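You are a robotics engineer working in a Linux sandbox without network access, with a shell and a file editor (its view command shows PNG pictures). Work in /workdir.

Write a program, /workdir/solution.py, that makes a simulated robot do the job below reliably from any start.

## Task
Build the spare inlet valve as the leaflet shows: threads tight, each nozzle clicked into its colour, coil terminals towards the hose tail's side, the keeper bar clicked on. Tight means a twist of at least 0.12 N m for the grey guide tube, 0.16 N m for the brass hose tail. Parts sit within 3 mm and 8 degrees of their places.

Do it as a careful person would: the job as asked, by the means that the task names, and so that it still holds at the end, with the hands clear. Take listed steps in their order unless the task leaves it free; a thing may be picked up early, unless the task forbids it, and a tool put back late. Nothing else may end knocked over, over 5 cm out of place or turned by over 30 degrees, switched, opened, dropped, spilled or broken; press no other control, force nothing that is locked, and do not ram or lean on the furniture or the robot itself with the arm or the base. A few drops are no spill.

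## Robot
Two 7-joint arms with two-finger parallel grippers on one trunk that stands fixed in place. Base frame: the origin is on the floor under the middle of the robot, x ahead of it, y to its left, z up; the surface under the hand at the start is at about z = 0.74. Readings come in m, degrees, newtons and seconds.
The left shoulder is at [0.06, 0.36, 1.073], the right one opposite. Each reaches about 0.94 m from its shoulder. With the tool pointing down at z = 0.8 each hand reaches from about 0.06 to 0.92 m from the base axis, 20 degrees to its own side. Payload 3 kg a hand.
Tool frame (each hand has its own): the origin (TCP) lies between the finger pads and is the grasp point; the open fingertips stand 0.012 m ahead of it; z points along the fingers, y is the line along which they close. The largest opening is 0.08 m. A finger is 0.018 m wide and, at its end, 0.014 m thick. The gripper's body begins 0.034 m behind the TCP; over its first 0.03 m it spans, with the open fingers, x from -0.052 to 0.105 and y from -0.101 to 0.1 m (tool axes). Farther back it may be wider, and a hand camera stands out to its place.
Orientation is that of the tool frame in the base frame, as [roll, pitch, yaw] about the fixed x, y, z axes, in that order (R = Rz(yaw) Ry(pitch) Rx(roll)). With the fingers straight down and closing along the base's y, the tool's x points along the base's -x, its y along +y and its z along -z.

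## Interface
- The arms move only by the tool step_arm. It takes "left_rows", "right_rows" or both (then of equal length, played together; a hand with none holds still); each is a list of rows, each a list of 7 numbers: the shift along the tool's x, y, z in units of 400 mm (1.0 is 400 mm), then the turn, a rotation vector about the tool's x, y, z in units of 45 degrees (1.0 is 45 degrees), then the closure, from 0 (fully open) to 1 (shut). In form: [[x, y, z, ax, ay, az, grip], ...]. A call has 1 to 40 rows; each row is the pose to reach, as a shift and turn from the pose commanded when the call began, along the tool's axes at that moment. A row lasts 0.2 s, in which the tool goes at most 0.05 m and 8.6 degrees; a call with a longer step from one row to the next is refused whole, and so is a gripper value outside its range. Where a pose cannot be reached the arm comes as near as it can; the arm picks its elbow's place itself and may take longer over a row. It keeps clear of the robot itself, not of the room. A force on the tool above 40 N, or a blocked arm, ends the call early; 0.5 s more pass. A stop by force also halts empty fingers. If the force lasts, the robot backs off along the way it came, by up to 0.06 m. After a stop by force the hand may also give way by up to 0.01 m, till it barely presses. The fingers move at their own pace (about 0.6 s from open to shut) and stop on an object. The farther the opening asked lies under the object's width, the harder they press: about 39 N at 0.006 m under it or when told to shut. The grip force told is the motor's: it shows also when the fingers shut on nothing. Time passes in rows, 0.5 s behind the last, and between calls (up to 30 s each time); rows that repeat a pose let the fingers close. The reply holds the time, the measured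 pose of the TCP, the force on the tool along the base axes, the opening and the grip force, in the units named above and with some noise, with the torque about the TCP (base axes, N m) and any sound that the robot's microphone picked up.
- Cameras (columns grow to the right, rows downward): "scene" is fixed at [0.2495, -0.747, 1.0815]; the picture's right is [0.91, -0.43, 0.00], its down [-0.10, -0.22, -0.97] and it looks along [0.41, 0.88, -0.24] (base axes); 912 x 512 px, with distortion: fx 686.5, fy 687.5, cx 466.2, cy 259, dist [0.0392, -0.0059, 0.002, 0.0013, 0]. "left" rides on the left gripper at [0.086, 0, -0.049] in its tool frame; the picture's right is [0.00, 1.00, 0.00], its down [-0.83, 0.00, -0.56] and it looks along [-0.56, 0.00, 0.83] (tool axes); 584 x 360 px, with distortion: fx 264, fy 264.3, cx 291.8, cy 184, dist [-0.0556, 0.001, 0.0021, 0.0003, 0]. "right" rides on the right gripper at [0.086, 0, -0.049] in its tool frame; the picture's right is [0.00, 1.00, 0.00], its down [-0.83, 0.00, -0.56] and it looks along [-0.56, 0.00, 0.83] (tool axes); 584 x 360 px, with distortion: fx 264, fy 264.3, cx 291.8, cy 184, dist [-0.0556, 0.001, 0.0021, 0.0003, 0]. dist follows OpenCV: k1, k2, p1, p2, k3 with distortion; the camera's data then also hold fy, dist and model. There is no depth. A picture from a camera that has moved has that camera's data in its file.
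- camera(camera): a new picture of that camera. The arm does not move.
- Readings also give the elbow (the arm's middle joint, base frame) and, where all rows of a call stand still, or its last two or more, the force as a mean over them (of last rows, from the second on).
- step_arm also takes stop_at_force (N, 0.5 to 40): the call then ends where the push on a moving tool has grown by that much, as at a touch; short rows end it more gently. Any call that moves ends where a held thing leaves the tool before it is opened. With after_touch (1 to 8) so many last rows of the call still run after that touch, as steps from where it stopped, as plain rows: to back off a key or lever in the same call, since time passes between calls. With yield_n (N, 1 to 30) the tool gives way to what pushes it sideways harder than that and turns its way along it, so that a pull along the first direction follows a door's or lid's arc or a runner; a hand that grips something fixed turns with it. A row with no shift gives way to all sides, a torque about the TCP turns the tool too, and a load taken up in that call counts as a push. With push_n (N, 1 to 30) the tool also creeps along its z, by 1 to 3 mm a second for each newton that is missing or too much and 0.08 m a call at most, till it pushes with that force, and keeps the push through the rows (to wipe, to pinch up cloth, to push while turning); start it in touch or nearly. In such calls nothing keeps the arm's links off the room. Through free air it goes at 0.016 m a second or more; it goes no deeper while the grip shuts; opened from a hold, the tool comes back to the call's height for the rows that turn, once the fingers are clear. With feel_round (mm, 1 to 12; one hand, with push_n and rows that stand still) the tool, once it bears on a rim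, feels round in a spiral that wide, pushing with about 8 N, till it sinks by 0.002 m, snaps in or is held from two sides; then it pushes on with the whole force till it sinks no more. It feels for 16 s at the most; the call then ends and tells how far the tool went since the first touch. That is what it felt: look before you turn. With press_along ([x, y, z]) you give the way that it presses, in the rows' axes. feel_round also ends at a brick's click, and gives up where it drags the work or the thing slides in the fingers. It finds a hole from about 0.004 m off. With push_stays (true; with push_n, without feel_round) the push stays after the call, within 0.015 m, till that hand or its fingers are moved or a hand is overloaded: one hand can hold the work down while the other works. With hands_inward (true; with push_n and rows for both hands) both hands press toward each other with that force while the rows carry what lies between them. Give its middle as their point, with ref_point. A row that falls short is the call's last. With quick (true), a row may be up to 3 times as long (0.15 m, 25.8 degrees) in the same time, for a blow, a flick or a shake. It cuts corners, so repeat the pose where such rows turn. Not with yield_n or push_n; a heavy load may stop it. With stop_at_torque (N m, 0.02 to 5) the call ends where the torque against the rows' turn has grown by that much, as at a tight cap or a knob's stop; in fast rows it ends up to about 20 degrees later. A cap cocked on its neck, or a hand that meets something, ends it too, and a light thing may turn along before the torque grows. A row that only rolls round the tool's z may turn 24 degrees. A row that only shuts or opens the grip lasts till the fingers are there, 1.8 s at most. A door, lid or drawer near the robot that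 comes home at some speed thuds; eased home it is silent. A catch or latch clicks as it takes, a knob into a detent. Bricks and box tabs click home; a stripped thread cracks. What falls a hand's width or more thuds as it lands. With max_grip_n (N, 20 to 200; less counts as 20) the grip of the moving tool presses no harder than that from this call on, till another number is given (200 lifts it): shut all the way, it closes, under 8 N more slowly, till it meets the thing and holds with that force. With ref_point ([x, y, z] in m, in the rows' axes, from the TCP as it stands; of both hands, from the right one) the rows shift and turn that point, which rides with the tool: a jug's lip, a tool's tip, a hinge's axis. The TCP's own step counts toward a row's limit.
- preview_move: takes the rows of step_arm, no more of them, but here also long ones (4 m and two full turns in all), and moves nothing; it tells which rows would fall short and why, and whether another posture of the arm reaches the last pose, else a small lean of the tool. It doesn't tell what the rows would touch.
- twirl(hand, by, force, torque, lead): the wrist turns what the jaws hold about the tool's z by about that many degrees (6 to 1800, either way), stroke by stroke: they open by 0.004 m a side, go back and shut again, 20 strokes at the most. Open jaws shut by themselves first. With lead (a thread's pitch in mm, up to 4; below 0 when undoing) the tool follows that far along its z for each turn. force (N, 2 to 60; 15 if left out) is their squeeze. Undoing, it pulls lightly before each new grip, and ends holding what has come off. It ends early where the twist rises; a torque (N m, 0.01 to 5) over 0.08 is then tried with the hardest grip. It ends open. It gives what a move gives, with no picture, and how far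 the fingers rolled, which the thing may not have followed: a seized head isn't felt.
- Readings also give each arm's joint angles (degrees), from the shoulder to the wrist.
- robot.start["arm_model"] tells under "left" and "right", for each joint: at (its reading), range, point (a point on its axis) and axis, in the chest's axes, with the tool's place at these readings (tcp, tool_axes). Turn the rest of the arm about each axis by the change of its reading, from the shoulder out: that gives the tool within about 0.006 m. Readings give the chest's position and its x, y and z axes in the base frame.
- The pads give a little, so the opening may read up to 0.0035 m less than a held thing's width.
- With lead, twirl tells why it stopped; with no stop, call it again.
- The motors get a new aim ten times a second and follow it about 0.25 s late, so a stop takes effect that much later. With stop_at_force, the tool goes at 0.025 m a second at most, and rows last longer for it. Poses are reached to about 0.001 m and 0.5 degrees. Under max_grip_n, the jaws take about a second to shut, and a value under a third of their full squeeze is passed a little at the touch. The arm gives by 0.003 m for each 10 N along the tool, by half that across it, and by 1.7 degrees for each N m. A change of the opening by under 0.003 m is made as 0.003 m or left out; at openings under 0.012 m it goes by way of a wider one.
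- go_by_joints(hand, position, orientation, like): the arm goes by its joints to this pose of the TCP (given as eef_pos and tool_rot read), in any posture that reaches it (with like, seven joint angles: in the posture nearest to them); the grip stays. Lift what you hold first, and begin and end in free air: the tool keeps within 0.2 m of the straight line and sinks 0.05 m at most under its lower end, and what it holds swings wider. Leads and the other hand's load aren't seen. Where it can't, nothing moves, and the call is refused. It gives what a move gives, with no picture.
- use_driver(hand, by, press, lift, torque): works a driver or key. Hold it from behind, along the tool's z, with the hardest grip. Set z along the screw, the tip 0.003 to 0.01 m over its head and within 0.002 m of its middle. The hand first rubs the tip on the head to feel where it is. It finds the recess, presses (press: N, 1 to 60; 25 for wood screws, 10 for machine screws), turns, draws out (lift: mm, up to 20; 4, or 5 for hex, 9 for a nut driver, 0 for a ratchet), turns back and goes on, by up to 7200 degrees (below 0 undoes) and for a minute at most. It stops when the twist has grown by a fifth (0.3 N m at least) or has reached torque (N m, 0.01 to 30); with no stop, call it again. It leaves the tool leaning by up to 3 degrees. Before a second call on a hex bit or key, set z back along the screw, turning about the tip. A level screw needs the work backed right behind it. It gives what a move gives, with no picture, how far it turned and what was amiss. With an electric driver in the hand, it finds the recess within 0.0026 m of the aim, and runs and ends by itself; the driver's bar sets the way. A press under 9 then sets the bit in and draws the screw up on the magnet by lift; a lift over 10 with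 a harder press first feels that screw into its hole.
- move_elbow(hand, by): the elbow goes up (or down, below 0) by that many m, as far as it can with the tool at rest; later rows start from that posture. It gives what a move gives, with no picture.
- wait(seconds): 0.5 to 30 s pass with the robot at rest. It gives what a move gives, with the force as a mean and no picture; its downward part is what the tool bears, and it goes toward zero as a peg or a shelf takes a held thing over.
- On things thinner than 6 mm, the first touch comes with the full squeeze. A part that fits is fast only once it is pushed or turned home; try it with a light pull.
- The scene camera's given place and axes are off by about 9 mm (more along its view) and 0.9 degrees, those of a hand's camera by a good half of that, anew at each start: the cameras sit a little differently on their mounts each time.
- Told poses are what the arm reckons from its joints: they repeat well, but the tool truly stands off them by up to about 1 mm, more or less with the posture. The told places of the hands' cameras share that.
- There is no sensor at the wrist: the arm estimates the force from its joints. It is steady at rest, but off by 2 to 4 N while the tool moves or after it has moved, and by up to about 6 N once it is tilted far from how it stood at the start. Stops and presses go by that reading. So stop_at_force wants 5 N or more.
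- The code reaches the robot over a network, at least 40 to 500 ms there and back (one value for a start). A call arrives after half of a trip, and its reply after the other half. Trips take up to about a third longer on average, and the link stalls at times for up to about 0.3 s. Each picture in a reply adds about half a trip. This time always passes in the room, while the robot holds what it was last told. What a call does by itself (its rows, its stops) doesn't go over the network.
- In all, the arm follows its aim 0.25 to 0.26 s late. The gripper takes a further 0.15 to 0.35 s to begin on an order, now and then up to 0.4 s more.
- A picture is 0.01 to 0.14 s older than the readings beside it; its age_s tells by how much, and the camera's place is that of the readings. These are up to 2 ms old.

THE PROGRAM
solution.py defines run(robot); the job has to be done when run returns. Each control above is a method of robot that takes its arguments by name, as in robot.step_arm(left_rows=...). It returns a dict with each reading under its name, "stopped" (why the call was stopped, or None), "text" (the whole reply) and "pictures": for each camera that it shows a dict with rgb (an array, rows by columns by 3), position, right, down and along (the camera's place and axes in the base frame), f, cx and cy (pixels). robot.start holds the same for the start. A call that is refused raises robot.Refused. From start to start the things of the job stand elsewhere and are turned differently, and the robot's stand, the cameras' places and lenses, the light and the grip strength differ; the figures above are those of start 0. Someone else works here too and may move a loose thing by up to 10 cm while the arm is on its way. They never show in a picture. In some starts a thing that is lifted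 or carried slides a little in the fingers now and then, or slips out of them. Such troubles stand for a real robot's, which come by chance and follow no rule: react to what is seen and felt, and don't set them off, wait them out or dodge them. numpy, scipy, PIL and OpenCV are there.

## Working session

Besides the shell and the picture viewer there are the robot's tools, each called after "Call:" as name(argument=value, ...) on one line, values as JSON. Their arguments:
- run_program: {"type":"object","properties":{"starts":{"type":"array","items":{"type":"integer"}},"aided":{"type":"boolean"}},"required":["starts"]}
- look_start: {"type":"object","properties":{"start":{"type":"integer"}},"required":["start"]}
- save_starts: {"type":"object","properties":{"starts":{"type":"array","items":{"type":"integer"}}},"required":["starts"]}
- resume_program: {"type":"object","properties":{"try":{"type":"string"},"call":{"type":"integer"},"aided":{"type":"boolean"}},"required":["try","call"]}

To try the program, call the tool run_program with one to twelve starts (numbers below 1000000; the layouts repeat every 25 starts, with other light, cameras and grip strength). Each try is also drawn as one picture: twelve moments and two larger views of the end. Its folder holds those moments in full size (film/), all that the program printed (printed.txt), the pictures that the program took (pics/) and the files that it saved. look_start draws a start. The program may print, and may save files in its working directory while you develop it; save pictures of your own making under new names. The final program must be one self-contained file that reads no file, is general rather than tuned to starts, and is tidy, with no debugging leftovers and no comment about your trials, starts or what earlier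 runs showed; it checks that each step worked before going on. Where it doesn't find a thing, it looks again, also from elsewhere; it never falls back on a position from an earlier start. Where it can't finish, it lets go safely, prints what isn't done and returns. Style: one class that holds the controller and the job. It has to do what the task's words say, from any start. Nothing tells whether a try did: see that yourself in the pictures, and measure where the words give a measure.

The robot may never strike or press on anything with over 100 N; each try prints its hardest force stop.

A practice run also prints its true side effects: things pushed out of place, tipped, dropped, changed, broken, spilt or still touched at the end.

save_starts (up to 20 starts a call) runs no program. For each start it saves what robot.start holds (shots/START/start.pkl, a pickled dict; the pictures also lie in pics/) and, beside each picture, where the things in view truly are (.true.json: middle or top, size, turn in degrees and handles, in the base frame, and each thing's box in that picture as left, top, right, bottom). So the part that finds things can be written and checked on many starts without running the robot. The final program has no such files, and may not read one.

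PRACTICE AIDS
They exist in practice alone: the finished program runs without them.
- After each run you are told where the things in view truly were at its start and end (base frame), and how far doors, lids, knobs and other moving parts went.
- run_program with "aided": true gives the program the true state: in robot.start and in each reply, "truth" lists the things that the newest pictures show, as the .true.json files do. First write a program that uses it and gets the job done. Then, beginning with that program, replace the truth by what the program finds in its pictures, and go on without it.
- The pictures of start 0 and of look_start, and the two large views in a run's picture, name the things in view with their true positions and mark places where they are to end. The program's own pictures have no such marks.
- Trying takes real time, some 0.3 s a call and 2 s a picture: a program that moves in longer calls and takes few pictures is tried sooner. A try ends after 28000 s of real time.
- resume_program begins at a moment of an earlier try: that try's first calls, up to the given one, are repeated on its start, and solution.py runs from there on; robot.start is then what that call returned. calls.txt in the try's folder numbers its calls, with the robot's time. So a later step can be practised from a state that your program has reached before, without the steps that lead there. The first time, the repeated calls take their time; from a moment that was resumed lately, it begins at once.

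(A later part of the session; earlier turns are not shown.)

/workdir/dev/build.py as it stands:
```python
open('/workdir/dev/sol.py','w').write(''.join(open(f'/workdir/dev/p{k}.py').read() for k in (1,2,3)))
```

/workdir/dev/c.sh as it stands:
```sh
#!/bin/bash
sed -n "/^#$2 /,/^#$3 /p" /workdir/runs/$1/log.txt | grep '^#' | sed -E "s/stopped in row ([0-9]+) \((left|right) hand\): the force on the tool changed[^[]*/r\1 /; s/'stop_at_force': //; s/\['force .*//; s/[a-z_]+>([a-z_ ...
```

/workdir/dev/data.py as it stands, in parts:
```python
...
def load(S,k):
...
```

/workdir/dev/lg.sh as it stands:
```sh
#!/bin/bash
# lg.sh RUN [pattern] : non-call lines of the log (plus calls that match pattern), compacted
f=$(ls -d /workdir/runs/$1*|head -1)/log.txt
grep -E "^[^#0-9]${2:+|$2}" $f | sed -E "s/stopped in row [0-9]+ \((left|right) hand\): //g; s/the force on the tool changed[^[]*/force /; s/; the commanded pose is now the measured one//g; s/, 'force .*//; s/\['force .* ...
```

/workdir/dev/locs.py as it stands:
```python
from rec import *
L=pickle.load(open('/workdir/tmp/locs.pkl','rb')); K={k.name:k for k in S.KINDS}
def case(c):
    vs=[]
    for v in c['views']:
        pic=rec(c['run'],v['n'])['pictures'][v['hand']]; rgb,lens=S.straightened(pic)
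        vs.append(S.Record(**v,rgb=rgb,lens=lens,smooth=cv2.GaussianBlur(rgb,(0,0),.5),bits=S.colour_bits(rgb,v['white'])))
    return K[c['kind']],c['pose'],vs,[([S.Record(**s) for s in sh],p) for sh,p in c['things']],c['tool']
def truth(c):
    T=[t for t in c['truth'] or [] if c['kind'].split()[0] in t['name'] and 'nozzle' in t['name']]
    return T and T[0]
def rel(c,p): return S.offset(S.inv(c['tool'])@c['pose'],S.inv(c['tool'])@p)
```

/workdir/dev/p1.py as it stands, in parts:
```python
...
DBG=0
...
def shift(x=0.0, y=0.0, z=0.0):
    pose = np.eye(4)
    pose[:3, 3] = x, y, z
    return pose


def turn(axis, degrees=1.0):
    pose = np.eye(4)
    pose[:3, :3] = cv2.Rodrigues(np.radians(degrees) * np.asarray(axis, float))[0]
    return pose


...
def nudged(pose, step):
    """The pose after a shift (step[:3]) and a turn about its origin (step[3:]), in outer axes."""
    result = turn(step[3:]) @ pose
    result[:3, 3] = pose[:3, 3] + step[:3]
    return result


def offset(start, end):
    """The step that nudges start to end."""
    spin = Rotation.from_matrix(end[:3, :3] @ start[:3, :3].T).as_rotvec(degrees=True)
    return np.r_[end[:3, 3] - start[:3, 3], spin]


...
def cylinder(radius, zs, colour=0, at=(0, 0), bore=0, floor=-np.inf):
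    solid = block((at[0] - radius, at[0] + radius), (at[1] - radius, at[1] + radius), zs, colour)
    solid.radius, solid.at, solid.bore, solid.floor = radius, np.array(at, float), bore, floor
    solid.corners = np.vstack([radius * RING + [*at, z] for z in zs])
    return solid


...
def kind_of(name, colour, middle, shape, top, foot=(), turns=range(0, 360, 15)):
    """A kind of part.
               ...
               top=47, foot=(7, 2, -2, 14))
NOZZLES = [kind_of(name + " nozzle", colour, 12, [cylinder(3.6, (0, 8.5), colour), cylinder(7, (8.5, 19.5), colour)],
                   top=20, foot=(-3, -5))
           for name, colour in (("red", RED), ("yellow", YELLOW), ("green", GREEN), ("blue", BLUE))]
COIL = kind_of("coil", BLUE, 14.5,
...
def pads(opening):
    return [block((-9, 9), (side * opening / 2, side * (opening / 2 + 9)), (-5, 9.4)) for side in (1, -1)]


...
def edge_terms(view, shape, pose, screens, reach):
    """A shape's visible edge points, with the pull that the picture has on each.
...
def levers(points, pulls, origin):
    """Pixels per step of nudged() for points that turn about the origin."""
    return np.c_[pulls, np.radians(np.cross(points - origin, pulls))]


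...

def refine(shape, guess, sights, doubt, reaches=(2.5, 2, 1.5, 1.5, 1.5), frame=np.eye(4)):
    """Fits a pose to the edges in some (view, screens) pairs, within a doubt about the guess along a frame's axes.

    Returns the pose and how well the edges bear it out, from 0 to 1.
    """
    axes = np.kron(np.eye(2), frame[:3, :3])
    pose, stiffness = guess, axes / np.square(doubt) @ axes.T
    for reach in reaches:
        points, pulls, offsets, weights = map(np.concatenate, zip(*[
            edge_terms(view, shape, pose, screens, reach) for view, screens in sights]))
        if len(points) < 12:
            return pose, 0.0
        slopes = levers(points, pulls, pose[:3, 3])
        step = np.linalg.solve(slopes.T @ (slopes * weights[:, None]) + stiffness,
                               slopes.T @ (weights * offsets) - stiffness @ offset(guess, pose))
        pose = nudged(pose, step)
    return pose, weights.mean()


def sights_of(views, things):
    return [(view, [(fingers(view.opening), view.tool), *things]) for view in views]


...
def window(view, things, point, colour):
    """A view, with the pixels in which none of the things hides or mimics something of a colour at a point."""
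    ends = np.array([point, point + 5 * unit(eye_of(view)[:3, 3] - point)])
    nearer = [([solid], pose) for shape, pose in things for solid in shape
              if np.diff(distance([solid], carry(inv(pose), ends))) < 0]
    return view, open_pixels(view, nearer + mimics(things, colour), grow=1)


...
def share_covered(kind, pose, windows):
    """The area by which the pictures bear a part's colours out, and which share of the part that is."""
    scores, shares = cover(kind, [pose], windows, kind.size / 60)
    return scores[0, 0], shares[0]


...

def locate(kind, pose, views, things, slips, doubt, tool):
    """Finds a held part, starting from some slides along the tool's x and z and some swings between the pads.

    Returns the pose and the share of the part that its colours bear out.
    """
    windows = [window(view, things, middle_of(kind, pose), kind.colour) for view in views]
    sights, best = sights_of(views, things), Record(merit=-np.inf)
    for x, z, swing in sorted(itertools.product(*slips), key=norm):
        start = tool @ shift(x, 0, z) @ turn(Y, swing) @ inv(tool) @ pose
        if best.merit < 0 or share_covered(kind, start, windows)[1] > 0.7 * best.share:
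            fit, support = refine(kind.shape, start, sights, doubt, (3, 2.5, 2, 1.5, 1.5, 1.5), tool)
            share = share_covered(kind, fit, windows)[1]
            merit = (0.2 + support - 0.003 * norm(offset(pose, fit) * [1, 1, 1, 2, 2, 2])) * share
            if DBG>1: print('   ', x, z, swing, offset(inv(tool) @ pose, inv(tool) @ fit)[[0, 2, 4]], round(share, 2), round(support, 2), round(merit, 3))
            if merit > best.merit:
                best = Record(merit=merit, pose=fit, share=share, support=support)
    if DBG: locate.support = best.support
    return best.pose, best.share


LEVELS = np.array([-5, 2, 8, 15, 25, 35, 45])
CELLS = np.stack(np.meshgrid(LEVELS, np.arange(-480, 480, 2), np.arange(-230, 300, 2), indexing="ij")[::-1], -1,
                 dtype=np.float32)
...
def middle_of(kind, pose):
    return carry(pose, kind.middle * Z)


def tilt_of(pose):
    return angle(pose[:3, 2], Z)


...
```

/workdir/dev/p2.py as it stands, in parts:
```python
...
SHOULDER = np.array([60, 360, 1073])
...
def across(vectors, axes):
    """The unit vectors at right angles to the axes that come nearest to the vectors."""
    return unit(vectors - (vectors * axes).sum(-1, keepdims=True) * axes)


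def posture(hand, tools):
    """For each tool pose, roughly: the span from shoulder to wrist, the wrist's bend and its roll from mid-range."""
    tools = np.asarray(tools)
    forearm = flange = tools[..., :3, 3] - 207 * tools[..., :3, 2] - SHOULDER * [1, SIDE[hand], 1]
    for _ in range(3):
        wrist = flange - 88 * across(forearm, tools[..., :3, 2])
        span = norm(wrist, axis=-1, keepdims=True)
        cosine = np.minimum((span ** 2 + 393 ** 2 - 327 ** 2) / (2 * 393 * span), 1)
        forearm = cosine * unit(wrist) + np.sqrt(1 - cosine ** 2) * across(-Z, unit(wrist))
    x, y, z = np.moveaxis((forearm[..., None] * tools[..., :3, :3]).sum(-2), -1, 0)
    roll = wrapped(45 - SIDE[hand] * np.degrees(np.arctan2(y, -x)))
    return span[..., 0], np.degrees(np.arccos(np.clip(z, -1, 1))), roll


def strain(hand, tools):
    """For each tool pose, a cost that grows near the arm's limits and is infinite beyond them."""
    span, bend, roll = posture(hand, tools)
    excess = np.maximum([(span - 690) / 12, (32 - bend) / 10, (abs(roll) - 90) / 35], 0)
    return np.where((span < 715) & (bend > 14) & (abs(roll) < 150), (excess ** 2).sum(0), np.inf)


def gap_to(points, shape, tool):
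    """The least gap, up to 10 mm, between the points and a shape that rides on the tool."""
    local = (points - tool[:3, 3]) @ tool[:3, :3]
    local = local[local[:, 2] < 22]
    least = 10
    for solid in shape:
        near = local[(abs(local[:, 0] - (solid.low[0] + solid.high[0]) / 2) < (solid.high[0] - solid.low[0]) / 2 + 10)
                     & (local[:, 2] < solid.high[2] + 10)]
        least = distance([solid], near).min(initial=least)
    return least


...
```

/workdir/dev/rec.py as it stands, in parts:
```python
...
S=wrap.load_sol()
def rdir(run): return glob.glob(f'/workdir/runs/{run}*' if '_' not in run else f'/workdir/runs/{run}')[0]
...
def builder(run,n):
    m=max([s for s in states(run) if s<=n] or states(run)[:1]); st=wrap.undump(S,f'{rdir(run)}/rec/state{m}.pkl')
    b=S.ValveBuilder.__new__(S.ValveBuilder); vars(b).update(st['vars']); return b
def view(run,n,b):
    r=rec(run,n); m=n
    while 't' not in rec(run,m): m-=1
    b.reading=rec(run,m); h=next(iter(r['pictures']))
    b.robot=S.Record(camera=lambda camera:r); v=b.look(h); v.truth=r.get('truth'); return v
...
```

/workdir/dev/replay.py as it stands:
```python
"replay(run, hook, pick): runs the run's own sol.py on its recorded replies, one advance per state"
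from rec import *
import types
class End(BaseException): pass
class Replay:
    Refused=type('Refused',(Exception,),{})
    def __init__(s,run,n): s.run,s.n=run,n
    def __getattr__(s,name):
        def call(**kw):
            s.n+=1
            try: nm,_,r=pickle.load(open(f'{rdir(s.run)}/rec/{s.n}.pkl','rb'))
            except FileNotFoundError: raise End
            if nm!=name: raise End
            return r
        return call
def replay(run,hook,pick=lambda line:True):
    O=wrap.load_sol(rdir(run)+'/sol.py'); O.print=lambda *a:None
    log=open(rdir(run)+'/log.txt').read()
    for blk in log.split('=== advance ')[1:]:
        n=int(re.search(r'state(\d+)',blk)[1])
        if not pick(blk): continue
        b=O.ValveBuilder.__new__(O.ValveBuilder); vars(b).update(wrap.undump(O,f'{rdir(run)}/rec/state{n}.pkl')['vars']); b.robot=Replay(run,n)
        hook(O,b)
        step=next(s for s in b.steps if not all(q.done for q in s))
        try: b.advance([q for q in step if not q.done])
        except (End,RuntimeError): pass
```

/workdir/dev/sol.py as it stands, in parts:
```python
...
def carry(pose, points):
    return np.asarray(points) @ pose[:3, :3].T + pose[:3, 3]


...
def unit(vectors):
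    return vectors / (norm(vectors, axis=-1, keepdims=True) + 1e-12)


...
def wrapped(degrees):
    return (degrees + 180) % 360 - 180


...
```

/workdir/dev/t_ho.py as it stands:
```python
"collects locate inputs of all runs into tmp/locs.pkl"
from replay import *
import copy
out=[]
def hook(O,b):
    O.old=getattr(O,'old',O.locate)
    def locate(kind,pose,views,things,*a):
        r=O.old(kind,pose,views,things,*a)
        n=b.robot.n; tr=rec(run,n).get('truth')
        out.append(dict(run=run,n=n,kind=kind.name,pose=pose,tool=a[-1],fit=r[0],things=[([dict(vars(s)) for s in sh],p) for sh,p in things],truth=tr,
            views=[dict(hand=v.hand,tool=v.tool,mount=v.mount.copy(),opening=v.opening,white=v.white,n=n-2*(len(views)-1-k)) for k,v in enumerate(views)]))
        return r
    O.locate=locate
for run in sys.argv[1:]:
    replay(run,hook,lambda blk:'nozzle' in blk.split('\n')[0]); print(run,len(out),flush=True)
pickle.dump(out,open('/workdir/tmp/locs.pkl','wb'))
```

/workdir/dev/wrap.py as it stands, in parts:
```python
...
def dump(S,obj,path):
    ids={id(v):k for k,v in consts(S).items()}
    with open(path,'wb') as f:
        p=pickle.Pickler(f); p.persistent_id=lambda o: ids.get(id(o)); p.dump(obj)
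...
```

View /workdir/tmp/a.png

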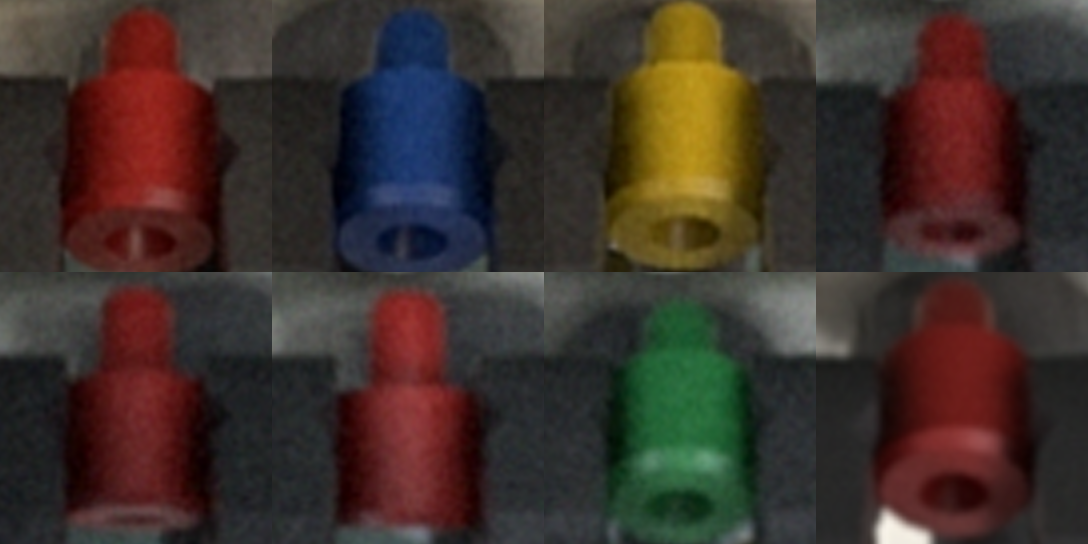

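```bash
cd /workdir/dev && python3 - <<'E'
import re
s=open('p1.py').read()
old=s[s.index('def refine(shape, guess'):s.index('def sights_of(')]
new='''def refine(shape, guess, sights, doubt, reaches=(2.5, 2, 1.5, 1.5, 1.5), frame=None):
    """Fits a pose to the edges in some (view, screens) pairs, within a doubt along and about a frame's axes.

    Returns the pose and how well the edges bear it out, from 0 to 1.
    """
    moved = frame = shift(*guess[:3, 3]) if frame is None else frame
    axes = np.kron(np.eye(2), frame[:3, :3])
    pose, stiffness = guess, axes / np.square(doubt) @ axes.T
    for reach in reaches:
        points, pulls, offsets, weights = map(np.concatenate, zip(*[
            edge_terms(view, shape, pose, screens, reach) for view, screens in sights]))
        if len(points) < 12:
            return pose, 0.0
        slopes = levers(points, pulls, moved[:3, 3])
        moved = nudged(moved, np.linalg.solve(slopes.T @ (slopes * weights[:, None]) + stiffness,
                                              slopes.T @ (weights * offsets) - stiffness @ offset(frame, moved)))
        pose = moved @ inv(frame) @ guess
    return pose, weights.mean()


'''
s=s.replace(old,new)
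old=s[s.index('def locate(kind'):s.index('LEVELS = ')]
new='''def locate(kind, pose, views, things, slips, doubt, tool):
    """Finds a held part, starting from some slides along the tool's x and z and some swings between the pads.

    Returns the pose and the share of the part that its colours bear out.
    """
    windows = [window(view, things, middle_of(kind, pose), kind.colour) for view in views]
    sights, pivot, best = sights_of(views, things), tool @ shift(z=6), Record(merit=-np.inf)
    for x, z, swing in sorted(itertools.product(*slips), key=norm):
        start = pivot @ shift(x, 0, z) @ turn(Y, swing) @ inv(pivot) @ pose
        if best.merit < 0 or share_covered(kind, start, windows)[1] > 0.7 * best.share:
            fit, support = refine(kind.shape, start, sights, doubt, (3, 2.5, 2, 1.5, 1.5, 1.5), pivot)
            share = share_covered(kind, fit, windows)[1]
            slip = offset(pivot, fit @ inv(pose) @ pivot)
            merit = (0.2 + support - 0.004 * norm(slip)) * share
            if DBG>1: print('   ', x, z, swing, offset(inv(tool) @ pose, inv(tool) @ fit)[[0, 2, 4]], round(share, 2), round(support, 2), round(merit, 3))
            if merit > best.merit:
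                best = Record(merit=merit, pose=fit, share=share, support=support)
    if DBG: locate.support = best.support
    return best.pose, best.share


'''
s=s.replace(old,new)
s=s.replace('''NOZZLES = [kind_of(name + " nozzle", colour, 12, [cylinder(3.6, (0, 8.5), colour), cylinder(7, (8.5, 19.5), colour)],
                   top=20, foot=(-3, -5))''','''NOZZLES = [kind_of(name + " nozzle", colour, 12,
                   [cylinder(3.7, (0, 8.5), colour), cylinder(7.1, (8.5, 19.6), colour, bore=2.7, floor=9)],
                   top=20, foot=(-3, -5))''')
open('p1.py','w').write(s)
E
cat > t_x.py <<'E'
from locs import *
C=[(i,c,case(c)) for i,c in enumerate(L) if not (c['run']=='015_start3' and i>21)]
def shapes(col):
    c=S.cylinder
    return {'plain':[c(3.7,(0,8.5),col),c(7.1,(8.5,19.6),col,bore=2.7,floor=9)],
            'cham':[c(3.7,(0,8.5),col),c(7.1,(8.5,19.2),col),c(6.4,(19.2,20),col,bore=2.7,floor=9)]}
for name in ('plain','cham'):
  for nv in (2,1):
    out=[]
    for i,c,(kind,pose,vs,things,tool) in C:
        if len(vs)!=nv: continue
        kind=S.Record(**{**vars(kind),'shape':shapes(kind.colour)[name]})
        p,sh=S.locate(kind,pose,vs,things,*([[range(-3,4,3),range(-3,7,3),(-10,0,10)],[2,1,2,4,8,4]] if nv==2 else [[[0],np.arange(-2.5,8,2.5),(-24,-12,0,12,24)],[.7,.2,2,.3,5,.3]]),tool)
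        t=truth(c); r=rel(c,p)
        out.append(f"{i}:{r[0]:.0f},{r[2]:.0f},{r[4]:.0f}"+(f"[{S.tilt_of(p)-t.get('tilt',0):.0f}]" if t else ''))
    print(name,nv,' '.join(out),flush=True)
E
time python3 t_x.py
```

```text
plain 2 0:0,0,-1[1] 2:0,-1,4[5] 4:0,0,0[2] 6:-0,0,-0 8:1,-1,2[1] 10:0,0,0[2] 12:0,-0,3 14:1,0,-1[2] 16:-0,1,-0[3] 18:-1,1,1[2] 20:-0,0,-1[0] 34:-0,1,1[3] 36:0,-0,1 38:-1,1,3[4] 40:0,0,-1[2] 42:0,-0,0[2] 46:-0,0,-0[-1] 48:0,-0,-2[1] 50:1,1,-3 52:0,0,0[1] 54:1,-0,2 56:-1,-0,1[0] 58:-1,1,-5[-5]
plain 1 1:-1,-0,-2[1] 3:-4,-3,-14[13] 5:2,-1,7[4] 7:-0,-1,-1 9:-1,-1,-2[0] 11:0,-1,0[-2] 13:-2,-1,-10 15:-0,-1,-2[-0] 17:2,-1,6[2] 19:-0,-0,-1 21:3,-3,10[8] 35:1,-2,3[-0] 37:1,-2,3 39:-1,-0,-1[-1] 41:0,-1,0[-3] 43:1,-2,5[-7] 44:0,-1,0[-20] 45:3,-3,12[-19] 47:0,-2,0[-1] 49:-1,-1,-2[1] 51:-1,-0,-2 53:2,-1,10[8] 55:0,-2,2 57:-1,-1,-1[-1] 59:-3,0,-9[2]
cham 2 0:1,0,-1[1] 2:1,-0,1[2] 4:0,0,-0[1] 6:0,0,-1 8:1,-0,1[0] 10:0,-0,-0[2] 12:-0,-1,2 14:1,0,-0[2] 16:-0,1,-1[1] 18:-0,0,1[2] 20:0,0,-1[0] 34:0,0,1[3] 36:1,-0,0 38:-0,1,2[3] 40:0,0,-1[2] 42:0,1,-2[-1] 46:-0,-0,1[0] 48:0,-0,-2[1] 50:1,0,-2 52:1,0,0[1] 54:2,-0,3 56:-1,-0,-0[-1] 58:-0,0,-3[-3]
cham 1 1:-1,-0,-1[-0] 3:-0,-1,0[-1] 5:-0,-0,2[-2] 7:-1,-0,-1 9:-1,-1,-2[0] 11:-0,-0,0[-2] 13:-3,-0,-10 15:-1,-0,-1[-1] 17:-0,-0,1[-3] 19:-1,0,-1 21:-0,-1,1[-2] 35:1,-2,3[-0] 37:1,-2,3 39:-0,0,0[-2] 41:-1,-0,-0[-3] 43:1,-2,4[-8] 44:7,-4,26[4] 45:3,-2,12[-19] 47:-0,-2,0[-1] 49:-1,-0,-2[1] 51:-1,0,-2 53:0,-1,2[-0] 55:1,-3,4 57:-1,-0,-0[-2] 59:-3,0,-10[3]
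real	1m9.345s
user	1m8.820s
sys	0m0.406s
```

```bash
cd /workdir/dev && python3 - <<'E'
s=open('p1.py').read()
s=s.replace('''[cylinder(3.7, (0, 8.5), colour), cylinder(7.1, (8.5, 19.6), colour, bore=2.7, floor=9)],
                   top=20, foot=(-3, -5))''','''[cylinder(3.7, (0, 8.5), colour), cylinder(7.1, (8.5, 19.2), colour),
                    cylinder(6.4, (19.2, 20), colour, bore=2.7, floor=9)],
                   top=20, foot=(-3, -5))''')
open('p1.py','w').write(s)
E
f() { sed -n "/^#$2 /,/^#$3 /p" /workdir/runs/$1/log.txt | grep -E 'lower|click' | grep '^#' | sed -E 's/^#([0-9]+) t[0-9]+ [a-z_>]*>([a-z_]+) [LR]\[[0-9]+\] ([^ ]*) F([^ ]*) Tz[^ ]* w([^ ]*).*/\2 \3 F\4 w\5/' | cut -c1-60 | tr '\n' '|'; echo; echo; }; f 016_start9 487 506; f 016_start9 568 586;  f 016_start9 613 627; f 016_start11 678 700; f 016_start7 596 609
```

```text
feel 668.6,38.2,805.4 F1,-1,1 w12.5/35|click 668.6,38.2,805.4 F-0,-0,3 w12.5/35|click 668.6,38.2,805.4 F-1,0,7 w12.5/36|click 668.7,38.1,805.4 F-2,1,9 w12.5/35|click 669.3,38.1,805.0 F-2,1,12 w12.5/35|click 669.5,38.0,804.8 F-1,1,13 w12.5/35|click 669.5,38.0,804.8 F0,0,14 w12.5/35|click 669.7,37.9,804.6 F2,-0,17 w12.5/35|click 669.6,37.9,804.6 F3,-0,18 w12.5/35|click 669.6,37.7,804.7 F4,-0,21 w12.5/35|click 669.8,37.7,804.4 F4,-2,22 w12.5/35|click 669.8,37.7,804.3 F5,-2,24 w12.5/35|click 669.9,37.9,803.9 F7,-3,26 w12.5/35|click 669.8,37.9,803.8 F8,-3,27 w12.5/35|click 669.4,37.9,803.7 F10,-4,28 w12.5/36|click 669.5,37.7,803.5 F9,-3,31 w12.8/35|click 669.9,37.7,803.5 F0,-2,2 w12.8/35|

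feel 669.1,-66.1,801.3 F1,0,-0 w13.0/35|click 669.0,-66.1,801.4 F3,0,1 w13.0/35|click 669.0,-66.1,801.4 F2,1,5 w13.0/35|click 669.0,-66.1,801.3 F1,2,6 w13.0/35|click 669.1,-66.1,800.4 F-3,4,10 w13.0/35|click 669.1,-66.1,800.2 F-1,3,10 w13.0/35|click 669.0,-66.1,799.6 F-2,3,12 w13.0/35|click 669.1,-66.1,799.1 F-5,5,14 w13.0/35|click 669.0,-65.9,799.0 F-3,2,15 w13.0/35|click 669.1,-66.1,797.2 F-6,5,17 w13.0/35|click 669.1,-66.1,797.2 F-7,6,19 w13.0/35|click 669.1,-66.1,797.2 F-9,7,22 w13.0/35|click 669.1,-66.2,797.2 F-10,8,24 w13.0/35|click 669.1,-66.2,797.2 F-8,6,27 w13.0/35|click 669.2,-66.2,797.2 F-9,6,28 w13.0/34|click 669.2,-66.2,797.2 F-10,7,32 w13.0/35|click 669.2,-66.2,797.2 F2,-2,5 w12.8/35|

feel 668.7,-14.0,803.7 F1,1,1 w12.8/35|click 668.7,-14.0,803.7 F0,2,3 w12.8/35|click 668.7,-14.0,803.7 F-0,2,5 w12.8/34|click 668.7,-14.0,803.6 F-2,3,9 w12.8/35|click 668.5,-13.9,802.9 F-2,4,9 w12.8/35|click 668.5,-13.9,802.4 F-4,4,12 w12.8/35|click 668.7,-13.9,802.1 F-4,5,14 w12.8/35|click 668.9,-14.0,801.7 F-5,5,16 w12.8/35|click 669.3,-14.2,801.3 F-5,5,18 w12.8/35|click 669.5,-14.2,800.9 F-4,5,19 w12.8/35|click 669.6,-14.2,800.7 F-2,5,20 w12.8/35|click 669.6,-14.2,797.5 F-2,4,18 w12.8/35|click 669.6,-14.3,797.5 F-2,3,7 w12.5/35|

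feel 717.8,88.6,806.5 F1,1,2 w12.7/32|feel_round 716.9,88.0,803.0 F-3,-0,2 w12.7/32|feel 717.0,88.1,803.0 F-1,0,1 w12.7/32|click 717.1,88.1,803.0 F-5,-1,6 w12.7/32|click 717.2,88.1,803.0 F-6,-2,7 w12.7/32|click 717.2,88.2,802.9 F-4,-2,10 w12.7/32|click 717.2,88.2,802.9 F-5,-3,11 w12.7/32|click 717.4,88.3,802.5 F-6,-4,14 w12.7/32|click 717.8,88.3,802.2 F-7,-4,16 w12.7/32|click 717.8,88.2,802.0 F-5,-2,17 w12.7/32|click 717.7,88.2,801.8 F-3,-2,17 w12.7/32|click 717.8,88.2,798.4 F-2,-1,15 w12.7/32|click 717.9,88.3,798.3 F-4,-1,3 w12.7/32|

feel 668.2,34.8,804.8 F0,0,1 w12.5/43|click 668.2,34.8,804.8 F-0,1,3 w12.5/43|click 668.2,34.8,804.8 F-1,2,8 w12.5/43|click 668.3,34.8,804.4 F-2,3,8 w12.5/43|click 668.3,34.7,803.9 F-3,3,10 w12.5/43|click 668.2,34.5,803.6 F-4,3,11 w12.5/43|click 668.3,34.4,803.1 F-5,4,13 w12.5/43|click 668.3,34.7,802.7 F-4,3,14 w12.5/43|click 668.3,34.7,802.5 F-5,3,16 w12.5/43|click 668.4,34.6,802.2 F-6,4,18 w12.5/44|click 668.3,34.4,798.9 F-4,1,17 w12.5/43|click 668.2,34.4,798.9 F-1,1,1 w12.5/42|
```

```bash
cd /workdir/dev && cat > t_held.py <<'E'
"all in-hand looks of some runs (non-nozzle), grasp taken as the ideal one from the log; prints fit and margin"
from rec import *
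K={k.name:k for k in S.KINDS}; out=[]
for run in sys.argv[1:]:
    lines=open(rdir(run)+'/log.txt').read().split('\n'); n=0
    for l in lines:
        m=re.match(r'#(\d+)',l)
        if m: n=int(m[1])
        if l.startswith('route'): kind=K[l.split('[')[0][6:].strip()]; first=True
        if l.startswith('in hand') and first:
            first=False; old=[float(x) for x in re.findall(r'-?\d+\.\d*',l)]
            b=builder(run,n); v=view(run,n,b)
            if not hasattr(b,'board'): b.board=b.body
            seats=[s for st in b.steps for s in st if s.kind is kind]
            foot=lambda s:S.carry(b.body,[s.x,s.y,s.entry]); s=min(seats,key=lambda s:S.norm(foot(s)-v.tool[:3,3]))
            pose=b.body@S.shift(s.x,s.y,s.entry)
            things=[(S.BODY,b.body)]+[(p.kind.shape,p.pose) for p in b.parts if p.seat]
            T=[t for t in v.truth or [] if S.norm(np.array(t['centre'])*1000-S.middle_of(kind,pose))<16 and t['name'][:4] in kind.name+kind.name[6:]]
            out.append(dict(run=run,n=n,kind=kind.name,pose=pose,tool=v.tool,old=old,things=[([dict(vars(s)) for s in sh],p) for sh,p in things],truth=v.truth,
                views=[dict(hand=v.hand,tool=v.tool,mount=v.mount.copy(),opening=v.opening,white=v.white,n=n)]))
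pickle.dump(out,open('/workdir/tmp/held.pkl','wb')); print(len(out))
E
python3 t_held.py 015_start{0,1,2,3,4,6} 016_start{5,7,8,9,11}
cat > t_x.py <<'E'
from locs import *
H=pickle.load(open('/workdir/tmp/held.pkl','rb'))
for c in H:
    kind,pose,vs,things,tool=case(c)
    if kind is S.BAR: continue
    R=[]; old=S.refine
    def spy(*a):
        r=old(*a); R.append(r); return r
    S.refine=spy
    p,sh=S.locate(kind,pose,vs,things,[[0],np.arange(-5,13,2.5),[0]],[.7,.2,2,.3,3,.3],tool); S.refine=old
    z=rel(c,p)[2]; alt=[(round(rel(c,q)[2],1),round(s,2)) for q,s in R if abs(rel(c,q)[2]-z)>2]
    alt=max(alt,key=lambda a:a[1]) if alt else (0,0)
    if abs(z)>2.5 or alt[1]>S.locate.support-.08: print(c['run'][2:],c['n'],kind.name[:5],rel(c,p)[[0,2,4]].round(1),'%.2f %.2f'%(sh,S.locate.support),'alt %.1f %.2f'%alt,'old',c['old'][2])
E
time python3 t_x.py
```

```text
148Traceback (most recent call last):
  File "/workdir/dev/t_x.py", line 13, in <module>
    if abs(z)>2.5 or alt[1]>S.locate.support-.08: print(c['run'][2:],c['n'],kind.name[:5],rel(c,p)[[0,2,4]].round(1),'%.2f %.2f'%(sh,S.locate.support),'alt %.1f %.2f'%alt,'old',c['old'][2])
                            ^^^^^^^^^^^^^^^^
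AttributeError: 'function' object has no attribute 'support'

real	0m0.733s
user	0m0.883s
sys	0m0.048s
```

```bash
cd /workdir/dev && sed -i 's/^H=pickle/S.DBG=1\nH=pickle/' t_x.py && time python3 t_x.py
```

```text
5_start0 35 strai [-0.2  0.  -0.9] 0.93 0.40 alt -2.8 0.34 old -0.65
5_start0 115 plung [ 1.6 -2.4  4.5] 0.98 0.32 alt 0.2 0.32 old -1.1
5_start0 127 plung [-0.9  0.3 -2.4] 0.97 0.27 alt -2.4 0.24 old -0.4
5_start0 139 plung [-0.9  2.6 -2.4] 0.99 0.27 alt -0.0 0.19 old 0.43
5_start0 151 plung [ 0.3 -0.5  0.3] 0.99 0.35 alt -2.7 0.28 old -0.43
5_start0 169 guide [ 0.3 -1.  -0.3] 0.91 0.31 alt -4.8 0.25 old -1.27
5_start0 228 guide [0.3 0.1 0.7] 0.92 0.26 alt -2.8 0.21 old 0.47
5_start0 295 guide [0.6 1.2 0.1] 0.94 0.21 alt -2.3 0.20 old -0.27
5_start0 365 guide [3.9 6.8 4.1] 0.97 0.32 alt -5.9 0.21 old 7.53
5_start0 532 red n [ 1.3 -2.5  4. ] 0.88 0.27 alt -0.3 0.23 old 0.05
5_start1 36 strai [ 0.3 -2.1  0. ] 0.86 0.22 alt -4.7 0.26 old -2.31
5_start1 55 hose  [-1.2  2.6 -2.5] 0.94 0.29 alt -0.1 0.29 old -0.36
5_start1 174 plung [0.4 0.6 0.5] 0.99 0.39 alt 5.5 0.38 old 1.27
5_start1 202 plung [0.3 0.7 0.2] 0.99 0.36 alt 5.2 0.34 old 1.3
5_start1 222 guide [-0.6  1.9 -0.9] 0.91 0.26 alt -2.4 0.28 old -0.19
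5_start1 292 guide [ 0.9 -2.5  0.8] 0.80 0.31 alt 0.2 0.28 old -0.19
5_start1 365 guide [0.9 6.  1.3] 0.85 0.38 alt -2.0 0.22 old 6.65
5_start1 436 guide [-0.3 -0.7 -1.2] 0.80 0.32 alt -4.4 0.26 old -0.86
5_start2 55 hose  [-0.3 -0.3 -0.2] 0.88 0.36 alt -2.4 0.36 old -1.27
5_start2 138 plung [ 1.2 -1.9  2.7] 0.99 0.36 alt 0.3 0.37 old -0.86
5_start2 150 plung [-0.9  0.4 -1.7] 0.94 0.25 alt -4.4 0.20 old -0.84
5_start2 194 guide [ 1.3 -0.1  0.9] 0.91 0.35 alt -2.7 0.29 old 0.77
5_start2 320 guide [1.  8.8 0.8] 0.93 0.43 alt 5.2 0.27 old 6.77
5_start2 467 red n [ 0.3 -0.5  0.9] 0.93 0.24 alt -2.5 0.24 old -0.71
5_start3 35 strai [0.4 0.4 0.3] 0.94 0.41 alt -2.4 0.34 old 0.18
5_start3 138 plung [ 1.5 -2.5  3.8] 0.99 0.39 alt -0.2 0.35 old -0.89
5_start3 175 plung [0.5 0.4 0.5] 0.97 0.33 alt -2.7 0.27 old 0.04
5_start3 267 guide [4.6 6.8 4.3] 0.98 0.33 alt -5.8 0.15 old 8.78
5_start3 347 guide [ 1.2 -0.4  2. ] 0.97 0.36 alt 1.9 0.32 old 0.19
5_start4 35 strai [-0.1  0.  -0.7] 0.93 0.41 alt -2.8 0.38 old -0.54
5_start4 127 plung [-1.5  0.  -3.2] 0.97 0.34 alt -2.1 0.32 old -1.35
5_start6 114 plung [-0.2  0.  -0.3] 0.98 0.38 alt -2.3 0.31 old -0.3
5_start6 126 plung [-0.7  0.3 -2. ] 0.93 0.34 alt 2.7 0.30 old -0.77
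5_start6 150 plung [ 0.3 -2.7  0.7] 0.94 0.16 alt -0.0 0.19 old -1.71
5_start6 238 guide [1.3 7.5 1.7] 0.97 0.18 alt 12.8 0.17 old 8.02
5_start6 378 guide [1.1 6.8 1.3] 0.96 0.25 alt -0.0 0.22 old 8.23
6_start5 46 strai [ 0.9 -0.8  3.2] 0.87 0.32 alt -4.7 0.31 old -2.54
6_start5 65 hose  [0.6 0.1 2.1] 0.94 0.34 alt -4.5 0.32 old -4.46
6_start7 46 strai [-0.4 -2.  -0.9] 0.92 0.23 alt -5.0 0.23 old -0.34
6_start7 159 plung [-1.2 -0.2 -3.1] 0.99 0.33 alt -2.4 0.31 old -4.74
6_start7 209 guide [0.3 0.9 0.7] 0.86 0.33 alt -2.3 0.29 old 0.82
6_start7 351 guide [ 0.4 -0.9  0.5] 0.92 0.25 alt -5.5 0.23 old -0.82
6_start7 424 guide [ 0.1 -0.6  0. ] 0.95 0.24 alt -5.2 0.20 old -0.59
6_start7 499 red n [ 0.5 -2.3  1.4] 0.89 0.23 alt -4.7 0.17 old -1.91
6_start7 549 blue  [-0.8 -2.7 -0.7] 0.98 0.36 alt -5.0 0.18 old -0.87
6_start7 596 green [-0.3 -0.4  0.3] 0.94 0.24 alt -5.3 0.17 old 0.29
6_start8 53 hose  [ 1.  -0.   1.7] 0.88 0.30 alt -2.2 0.29 old -1.47
6_start8 124 plung [ 0.2 -2.8  0.2] 0.96 0.21 alt 2.9 0.20 old -4.57
6_start8 148 plung [-0.  -0.5 -0.1] 0.98 0.33 alt 2.9 0.26 old -0.67
6_start8 186 plung [-0.1 -0.6 -0.1] 0.98 0.31 alt 3.1 0.28 old -0.52
6_start8 206 guide [ 1.2 -0.7  0.9] 0.90 0.31 alt -5.1 0.24 old -0.5
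6_start9 165 plung [ 0.1 -0.6  0. ] 0.98 0.30 alt 2.8 0.25 old -0.43
6_start9 209 guide [ 0.2 -0.3  0.1] 0.91 0.24 alt -4.7 0.21 old -0.37
6_start9 268 guide [0.5 0.1 0.4] 0.91 0.20 alt -2.5 0.22 old -2.89
6_start9 339 guide [ 0.2 -1.   0.3] 0.92 0.32 alt -5.2 0.26 old -0.98
6_start9 410 guide [1.1 0.1 0.9] 0.93 0.33 alt -2.3 0.31 old -0.6
6_start9 568 green [-0.2 -0.4 -0.4] 0.97 0.17 alt 3.0 0.21 old -1.87
6_start11 45 strai [-0.8 -1.8 -2.3] 0.88 0.48 alt -5.1 0.41 old -4.96
6_start11 77 hose  [0.7 1.6 1.7] 0.94 0.35 alt -4.8 0.29 old 0.35
6_start11 187 plung [ 1.5 -0.4  2.9] 0.97 0.41 alt 2.2 0.34 old 0.32
6_start11 360 guide [ 0.4 -0.4  0.2] 0.90 0.38 alt -2.4 0.31 old -0.41
6_start11 467 guide [ 0.7 -0.4  0.3] 0.93 0.22 alt 1.7 0.20 old -1.25
6_start11 542 green [ 0.3 -2.4  0.6] 0.94 0.25 alt 2.5 0.17 old -0.4
6_start11 579 blue  [ 1.1 -3.   3.1] 0.95 0.36 alt -0.4 0.25 old -2.37
6_start11 678 red n [-0.2  0.4 -0.5] 0.91 0.19 alt -2.2 0.20 old -0.07
6_start11 732 coil [ 0.3 -0.3  0. ] 0.85 0.19 alt 4.5 0.14 old 0.51
real	0m25.253s
user	0m25.319s
sys	0m0.083s
```

```bash
cd /workdir && cat runs/01[2-6]_*/log.txt | grep -oE "\['.*'\]$" | sed -E 's/-?[0-9]+(\.[0-9]+)?/N/g' | tr ',' '\n' | sed -E "s/^ *\[?'//; s/'\]?$//" | sort | uniq -c | sort -rn | head -20 | cut -c1-170; dev/c.sh 016_start5 64 76; for r in runs/01[3-6]_*; do W=600 dev/lg.sh $(basename $r) | awk '{n=gsub(/in hand/,"in hand"); if(n>1) print}' | cut -c1-30 | tr '\n' ' '; done; cd dev; sed -i "s/lambda blk:'nozzle' in blk.split('\\\\n')\[0\])/lambda blk:'nozzle' not in blk.split('\\\\n')[0] and '\\\\nhandover' in blk)/; s#tmp/locs.pkl','wb'#tmp/locs2.pkl','wb'#" t_ho.py; tail -3 t_ho.py; nohup python3 t_ho.py 015_start{0,1,2,3,4,6} 016_start{7,8,9,11} > ../tmp/ho.out 2>&1 &
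```

```text
    324 stops so far: N
    324  the hardest at N N
     80  N
     65  N]
     42 the left tool went since the first touch: [N
     32 heard: snap
     23 the right tool went since the first touch: [N
     18 guide tube
     16 left hand out of reach
     16  approached as far as the arm can: row N (row N: joint N
     16  N at its end (N is at the shoulder); short by N m and N degrees)
      3 strokes: N
      3 stopped: the twist at the wrist rose to the torque asked for
      3 stopped in row N (left hand): the force on the tool passed its limit at N N (the readings are from after the stop); the commanded pose is now the measured one
      3 red nozzle
      3 heard: thud
      3 fingers rolled: N
      2  or is held from two sides; the commanded pose is now the measured one
      1 stopped in row N (right hand): it sank and bears again
      1 stopped in row N (left hand): it sank and bears again
#64 t170 travel>follow L[3] 810.1,10.2,846.0 F1,-0,-3 Tz0.01 w16.3/34
#65 look_at_held>look cam left
#66 t172 move>follow L[2] 811.1,10.0,841.7 F2,-1,0 Tz-0.01 w16.3/35
#67 t176 lower>feel L[22] 810.8,10.1,815.0 F-0,-2,2 Tz0.25 w16.3/35 {6} STOP r15 
#68 t186 lower>feel_round L[3] 813.5,9.6,815.3 F0,-1,-0 Tz-0.13 w16.3/35 {'push_n': 8, 'feel_round': 4} STOP stopped in row 3
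#69 t187 lower>feel L[9] 813.5,9.6,815.3 F0,-1,-1 Tz-0.14 w16.3/35 {6} STOP r2 
#70 t189 move>follow L[7] 814.1,10.1,841.7 F1,-1,-3 Tz-0.22 w16.3/35
#71 look_at_held>look cam left
#72 t190 move>follow L[2] 812.2,9.1,843.9 F0,-2,-3 Tz-0.12 w16.3/35
#73 t194 lower>feel L[22] 811.9,8.8,824.2 F4,-1,-2 Tz0.03 w16.3/35 {6} STOP r13 
#74 t197 lower>feel_round L[3] 816.0,10.2,816.1 F1,-1,1 Tz0.00 w16.3/35 {'push_n': 8, 'feel_round': 4} STOP stopped in row 3 
#75 t199 lower>feel L[8] 816.2,10.2,816.0 F1,-1,0 Tz-0.01 w16.3/35 {6} STOP r4 
#76 t201 move>follow L[7] 815.8,10.6,843.9 F2,-0,-2 Tz-0.17 w16.3/35
= plunger state173 | inspect 0 = plunger state199 | inspect 0 = plunger state243 | inspect 0 = plunger state413 | inspect 0 = plunger state179 | inspect 0 = guide tube state343 | inspec = guide tube state245 | inspec = red nozzle state556 | inspec = red nozzle state653 | inspec = red nozzle state757 | inspec = red nozzle state846 | inspec = yellow nozzle state507 | ins = yellow nozzle state596 | ins = yellow nozzle state685 | ins = yellow nozzle state775 | ins = strainer state36 | inspect 0 = hose tail state55 | inspect  = plunger state150 | inspect 0 = plunger state115 | inspect 0 = red nozzle state466 | inspec for run in sys.argv[1:]:
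    replay(run,hook,lambda blk:'nozzle' not in blk.split('\n')[0] and '\nhandover' in blk); print(run,len(out),flush=True)
pickle.dump(out,open('/workdir/tmp/locs2.pkl','wb'))
```

```bash
cd /workdir && for r in runs/01[3-6]_*; do W=900 dev/lg.sh $(basename $r) | awk -v r=$(basename $r) '{n=gsub(/in hand/,"in hand"); if(n>1 && $0!~/nozzle/) print r, $0}' | sed -E 's/inspect [^|]*\| route[^|]*\|//; s/ \| (strokes|loose|twist)[^|]*//g; s/in hand \[([^ ]*) [^ ]* ([^ ]*) [^]]*\][^|]*/h(\1,\2)/g' | cut -c1-230; done
```

```text
014_start2 = plunger state173 |  h(0.3,4.2)| foot 35.0 28 | foot 30.5 28 | h(0.1,4.2)| foot 31.7 28 | foot 24.8 28 | foot 24.8 28
014_start2 = plunger state199 |  h(-0.1,-1.2)| foot 43.6 28 | foot 33.9 28 | h(-0.0,-5.6)| foot 42.3 28 | foot 40.2 28 | h(0.0,3.6)| foot 37.0 28 | foot 36.4 28
014_start2 = plunger state243 |  handover [717.8 170.9 812.5] [-0.3 -0.2 -1.1 -0.4 2.6 -1.8] 0.9 0.39 | h(-0.1,-0.1)| foot 47.6 28 | foot 43.8 28 | h(-0.3,-1.8)| foot 46.0 28 | foot 43.0 28 | h(-0.3,-3.5)| foot 46.6 28 | foot 35.7
014_start2 = plunger state413 |  h(-0.0,4.6)| foot 38.4 28 | foot 32.2 28 | h(0.2,-7.4)| foot 43.3 28 | foot 37.4 28 | h(0.0,-4.8)| foot 46.6 28 | foot 37.7 28
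014_start3 = plunger state179 |  h(0.3,2.9)| foot 37.0 28 | foot 30.6 28 | h(0.0,0.8)| foot 35.6 28 | foot 30.0 28 | foot 30.0 28
015_start0 = guide tube state343 |  handover [669.8 240.2 822.0] [-7.6 0.7 -2.6 -0.1 0.9 -0.5] 0.8 0.12 | h(0.9,7.5)| foot 41.7 28.5 | foot 40.0 28.5 | h(-0.7,-1.5)| foot 35.4 28.5 | foot 26.8 28.5 | foot 26.8 24.3| loose 360 [0.0
015_start3 = guide tube state245 |  handover [738.7 169.8 828.2] [-8.2 -1.5 -0.3 -0.1 0.9 -0.1] 0.8 0.16 | h(0.1,8.7)| foot 40.0 28.5 | foot 31.0 28.5 | h(1.1,-0.5)| foot 32.8 28.5 | foot 25.8 28.5 | foot 25.8 24.3| loose 360 [0.0
016_start11 = strainer state36 |  h(-0.1,-4.9)| foot 16.01 | foot 3.61 | h(-0.2,0.6)| foot 3.22 | foot 2.92 | h(-0.1,2.7)| foot 2.21 | foot 1.92
016_start5 = hose tail state55 |  h(0,-4.4)| foot 4.27 | foot 4.57 | h(0.9,2.2)| foot 11.1 | foot 3.03 | h(1.0,-0.4)| foot 6.55 | foot 4.48
016_start7 = plunger state150 |  h(-0.1,-4.7)| foot 4.02 | foot 3.62 | h(0.4,2.8)| foot 0.7
016_start8 = plunger state115 |  h(0.1,-4.5)| foot 3.92 | foot 3.02 | h(0.2,0.0)| foot 3.46 | foot 3.25 | h(-0.0,2.4)| foot 0.55
```

```bash
cd /workdir/dev && python3 - <<'E'
s=open('p2.py').read()
old=s[s.index('def posture('):s.index('def gap_to(')]
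new='''def posture(hand, tools):
    """For each tool pose, roughly: the span from shoulder to wrist, the wrist's bend and its roll from mid-range."""
    tools = np.asarray(tools)
    along = tools[..., :3, 2]
    flange = tools[..., :3, 3] - 207 * along - SHOULDER * [1, SIDE[hand], 1]
    hinge = level = unit(np.cross(Z, flange))
    for _ in range(3):
        wrist = flange - 88 * unit(np.cross(along, hinge))
        span = norm(wrist, axis=-1, keepdims=True)
        dip = np.radians(12) + np.arccos(np.minimum((span ** 2 + 393 ** 2 - 327 ** 2) / (2 * 393 * span), 1))
        forearm = np.cos(dip) * unit(wrist) + np.sin(dip) * across(-Z, unit(wrist))
        hinge = np.cross(forearm, along)
        bend = np.arctan2((hinge * level).sum(-1), (forearm * along).sum(-1))
        hinge *= np.sign(bend)[..., None]
    x, y, _ = np.moveaxis((hinge[..., None] * tools[..., :3, :3]).sum(-2), -1, 0)
    return span[..., 0], np.degrees(bend), wrapped(45 - SIDE[hand] * np.degrees(np.arctan2(x, y)))


def strain(hand, tools):
    """For each tool pose, a cost that grows near the arm's limits and is infinite beyond them."""
    span, bend, roll = posture(hand, tools)
    excess = np.maximum([(span - 690) / 12, (22 - bend) / 8, (abs(roll) - 90) / 35], 0)
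    return np.where((span < 715) & (bend > 4) & (abs(roll) < 150), (excess ** 2).sum(0), np.inf)


'''
open('/workdir/tmp/oldpost.py','w').write(old)
s=s.replace(old,new); open('p2.py','w').write(s)
E
cat > t_x.py <<'E'
from rec import *
rows=pickle.load(open('/workdir/tmp/joints.pkl','rb'))
O=dict(vars(S)); exec(open('/workdir/tmp/oldpost.py').read(),O)
P=np.array([S.posture(h,T) for _,_,h,T,q,e in rows]); P0=np.array([O['posture'](h,T) for _,_,h,T,q,e in rows]); Q=np.array([r[4] for r in rows])
ok=np.array([not r[0].endswith('start10') for r in rows])
pc=[0,1,5,50,95,99,100]
print('span diff',np.percentile((P-P0)[ok,0],pc)); print('roll diff',np.percentile(S.wrapped(P-P0)[ok,2],pc))
print('roll-q7 new',np.percentile(S.wrapped(P[:,2]-Q[:,6]-45)[ok],pc),'old',np.percentile(S.wrapped(P0[:,2]-Q[:,6]-45)[ok],pc))
print('q6-bend',np.percentile((Q[:,5]-P[:,1])[ok],pc),'bend',np.percentile(P[ok,1],pc))
for r,p in sorted(zip(rows,P),key=lambda x:x[0][:2]):
    if r[0].endswith('start10') and 43<r[1]<52: print(r[1],r[2],r[3][:3,3].round(),r[4].round(),p.round())
for x in (450,480,520): print(x,[S.posture('left',S.shift(x,360,z)@S.DOWN)[1].round() for z in (750,800,850,900)])
E
python3 t_x.py
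```

```text
span diff [ -0.1    0.     0.     0.     5.97   8.22 168.45]
roll diff [-176.53  -14.5   -10.6    -0.      0.81    3.03   25.09]
roll-q7 new [-179.16  -32.3   -18.76   -2.76   11.4    18.13   26.73] old [-55.98 -23.17 -16.35  -2.2   11.03  17.19  23.83]
q6-bend [-6.89 -0.2  -0.07  0.47  6.7  18.69 92.11] bend [-28.88  13.65  22.39  48.11  60.01  62.65  83.49]
45 left [474. 411. 821.] [ -2.  10.  -4. 153.   3.  17.   6.] [332.  17.  52.]
47 left [450. 410. 816.] [  8.  14.  -8. 144. 149.   2.  32.] [ 252.  -26. -136.]
49 left [454. 410. 804.] [  9.  16. -10. 144. 150.   5.  30.] [ 260.  -29. -137.]
50 left [466. 411. 779.] [ 10.  21. -11. 141. 152.   8.  29.] [ 283.  -32. -138.]
51 left [466. 411. 779.] [ 10.  21. -11. 141. 152.   8.  29.] [ 282.  -32. -138.]
450 [np.float64(4.0), np.float64(12.0), np.float64(21.0), np.float64(30.0)]
480 [np.float64(7.0), np.float64(14.0), np.float64(22.0), np.float64(31.0)]
520 [np.float64(11.0), np.float64(18.0), np.float64(25.0), np.float64(33.0)]
```

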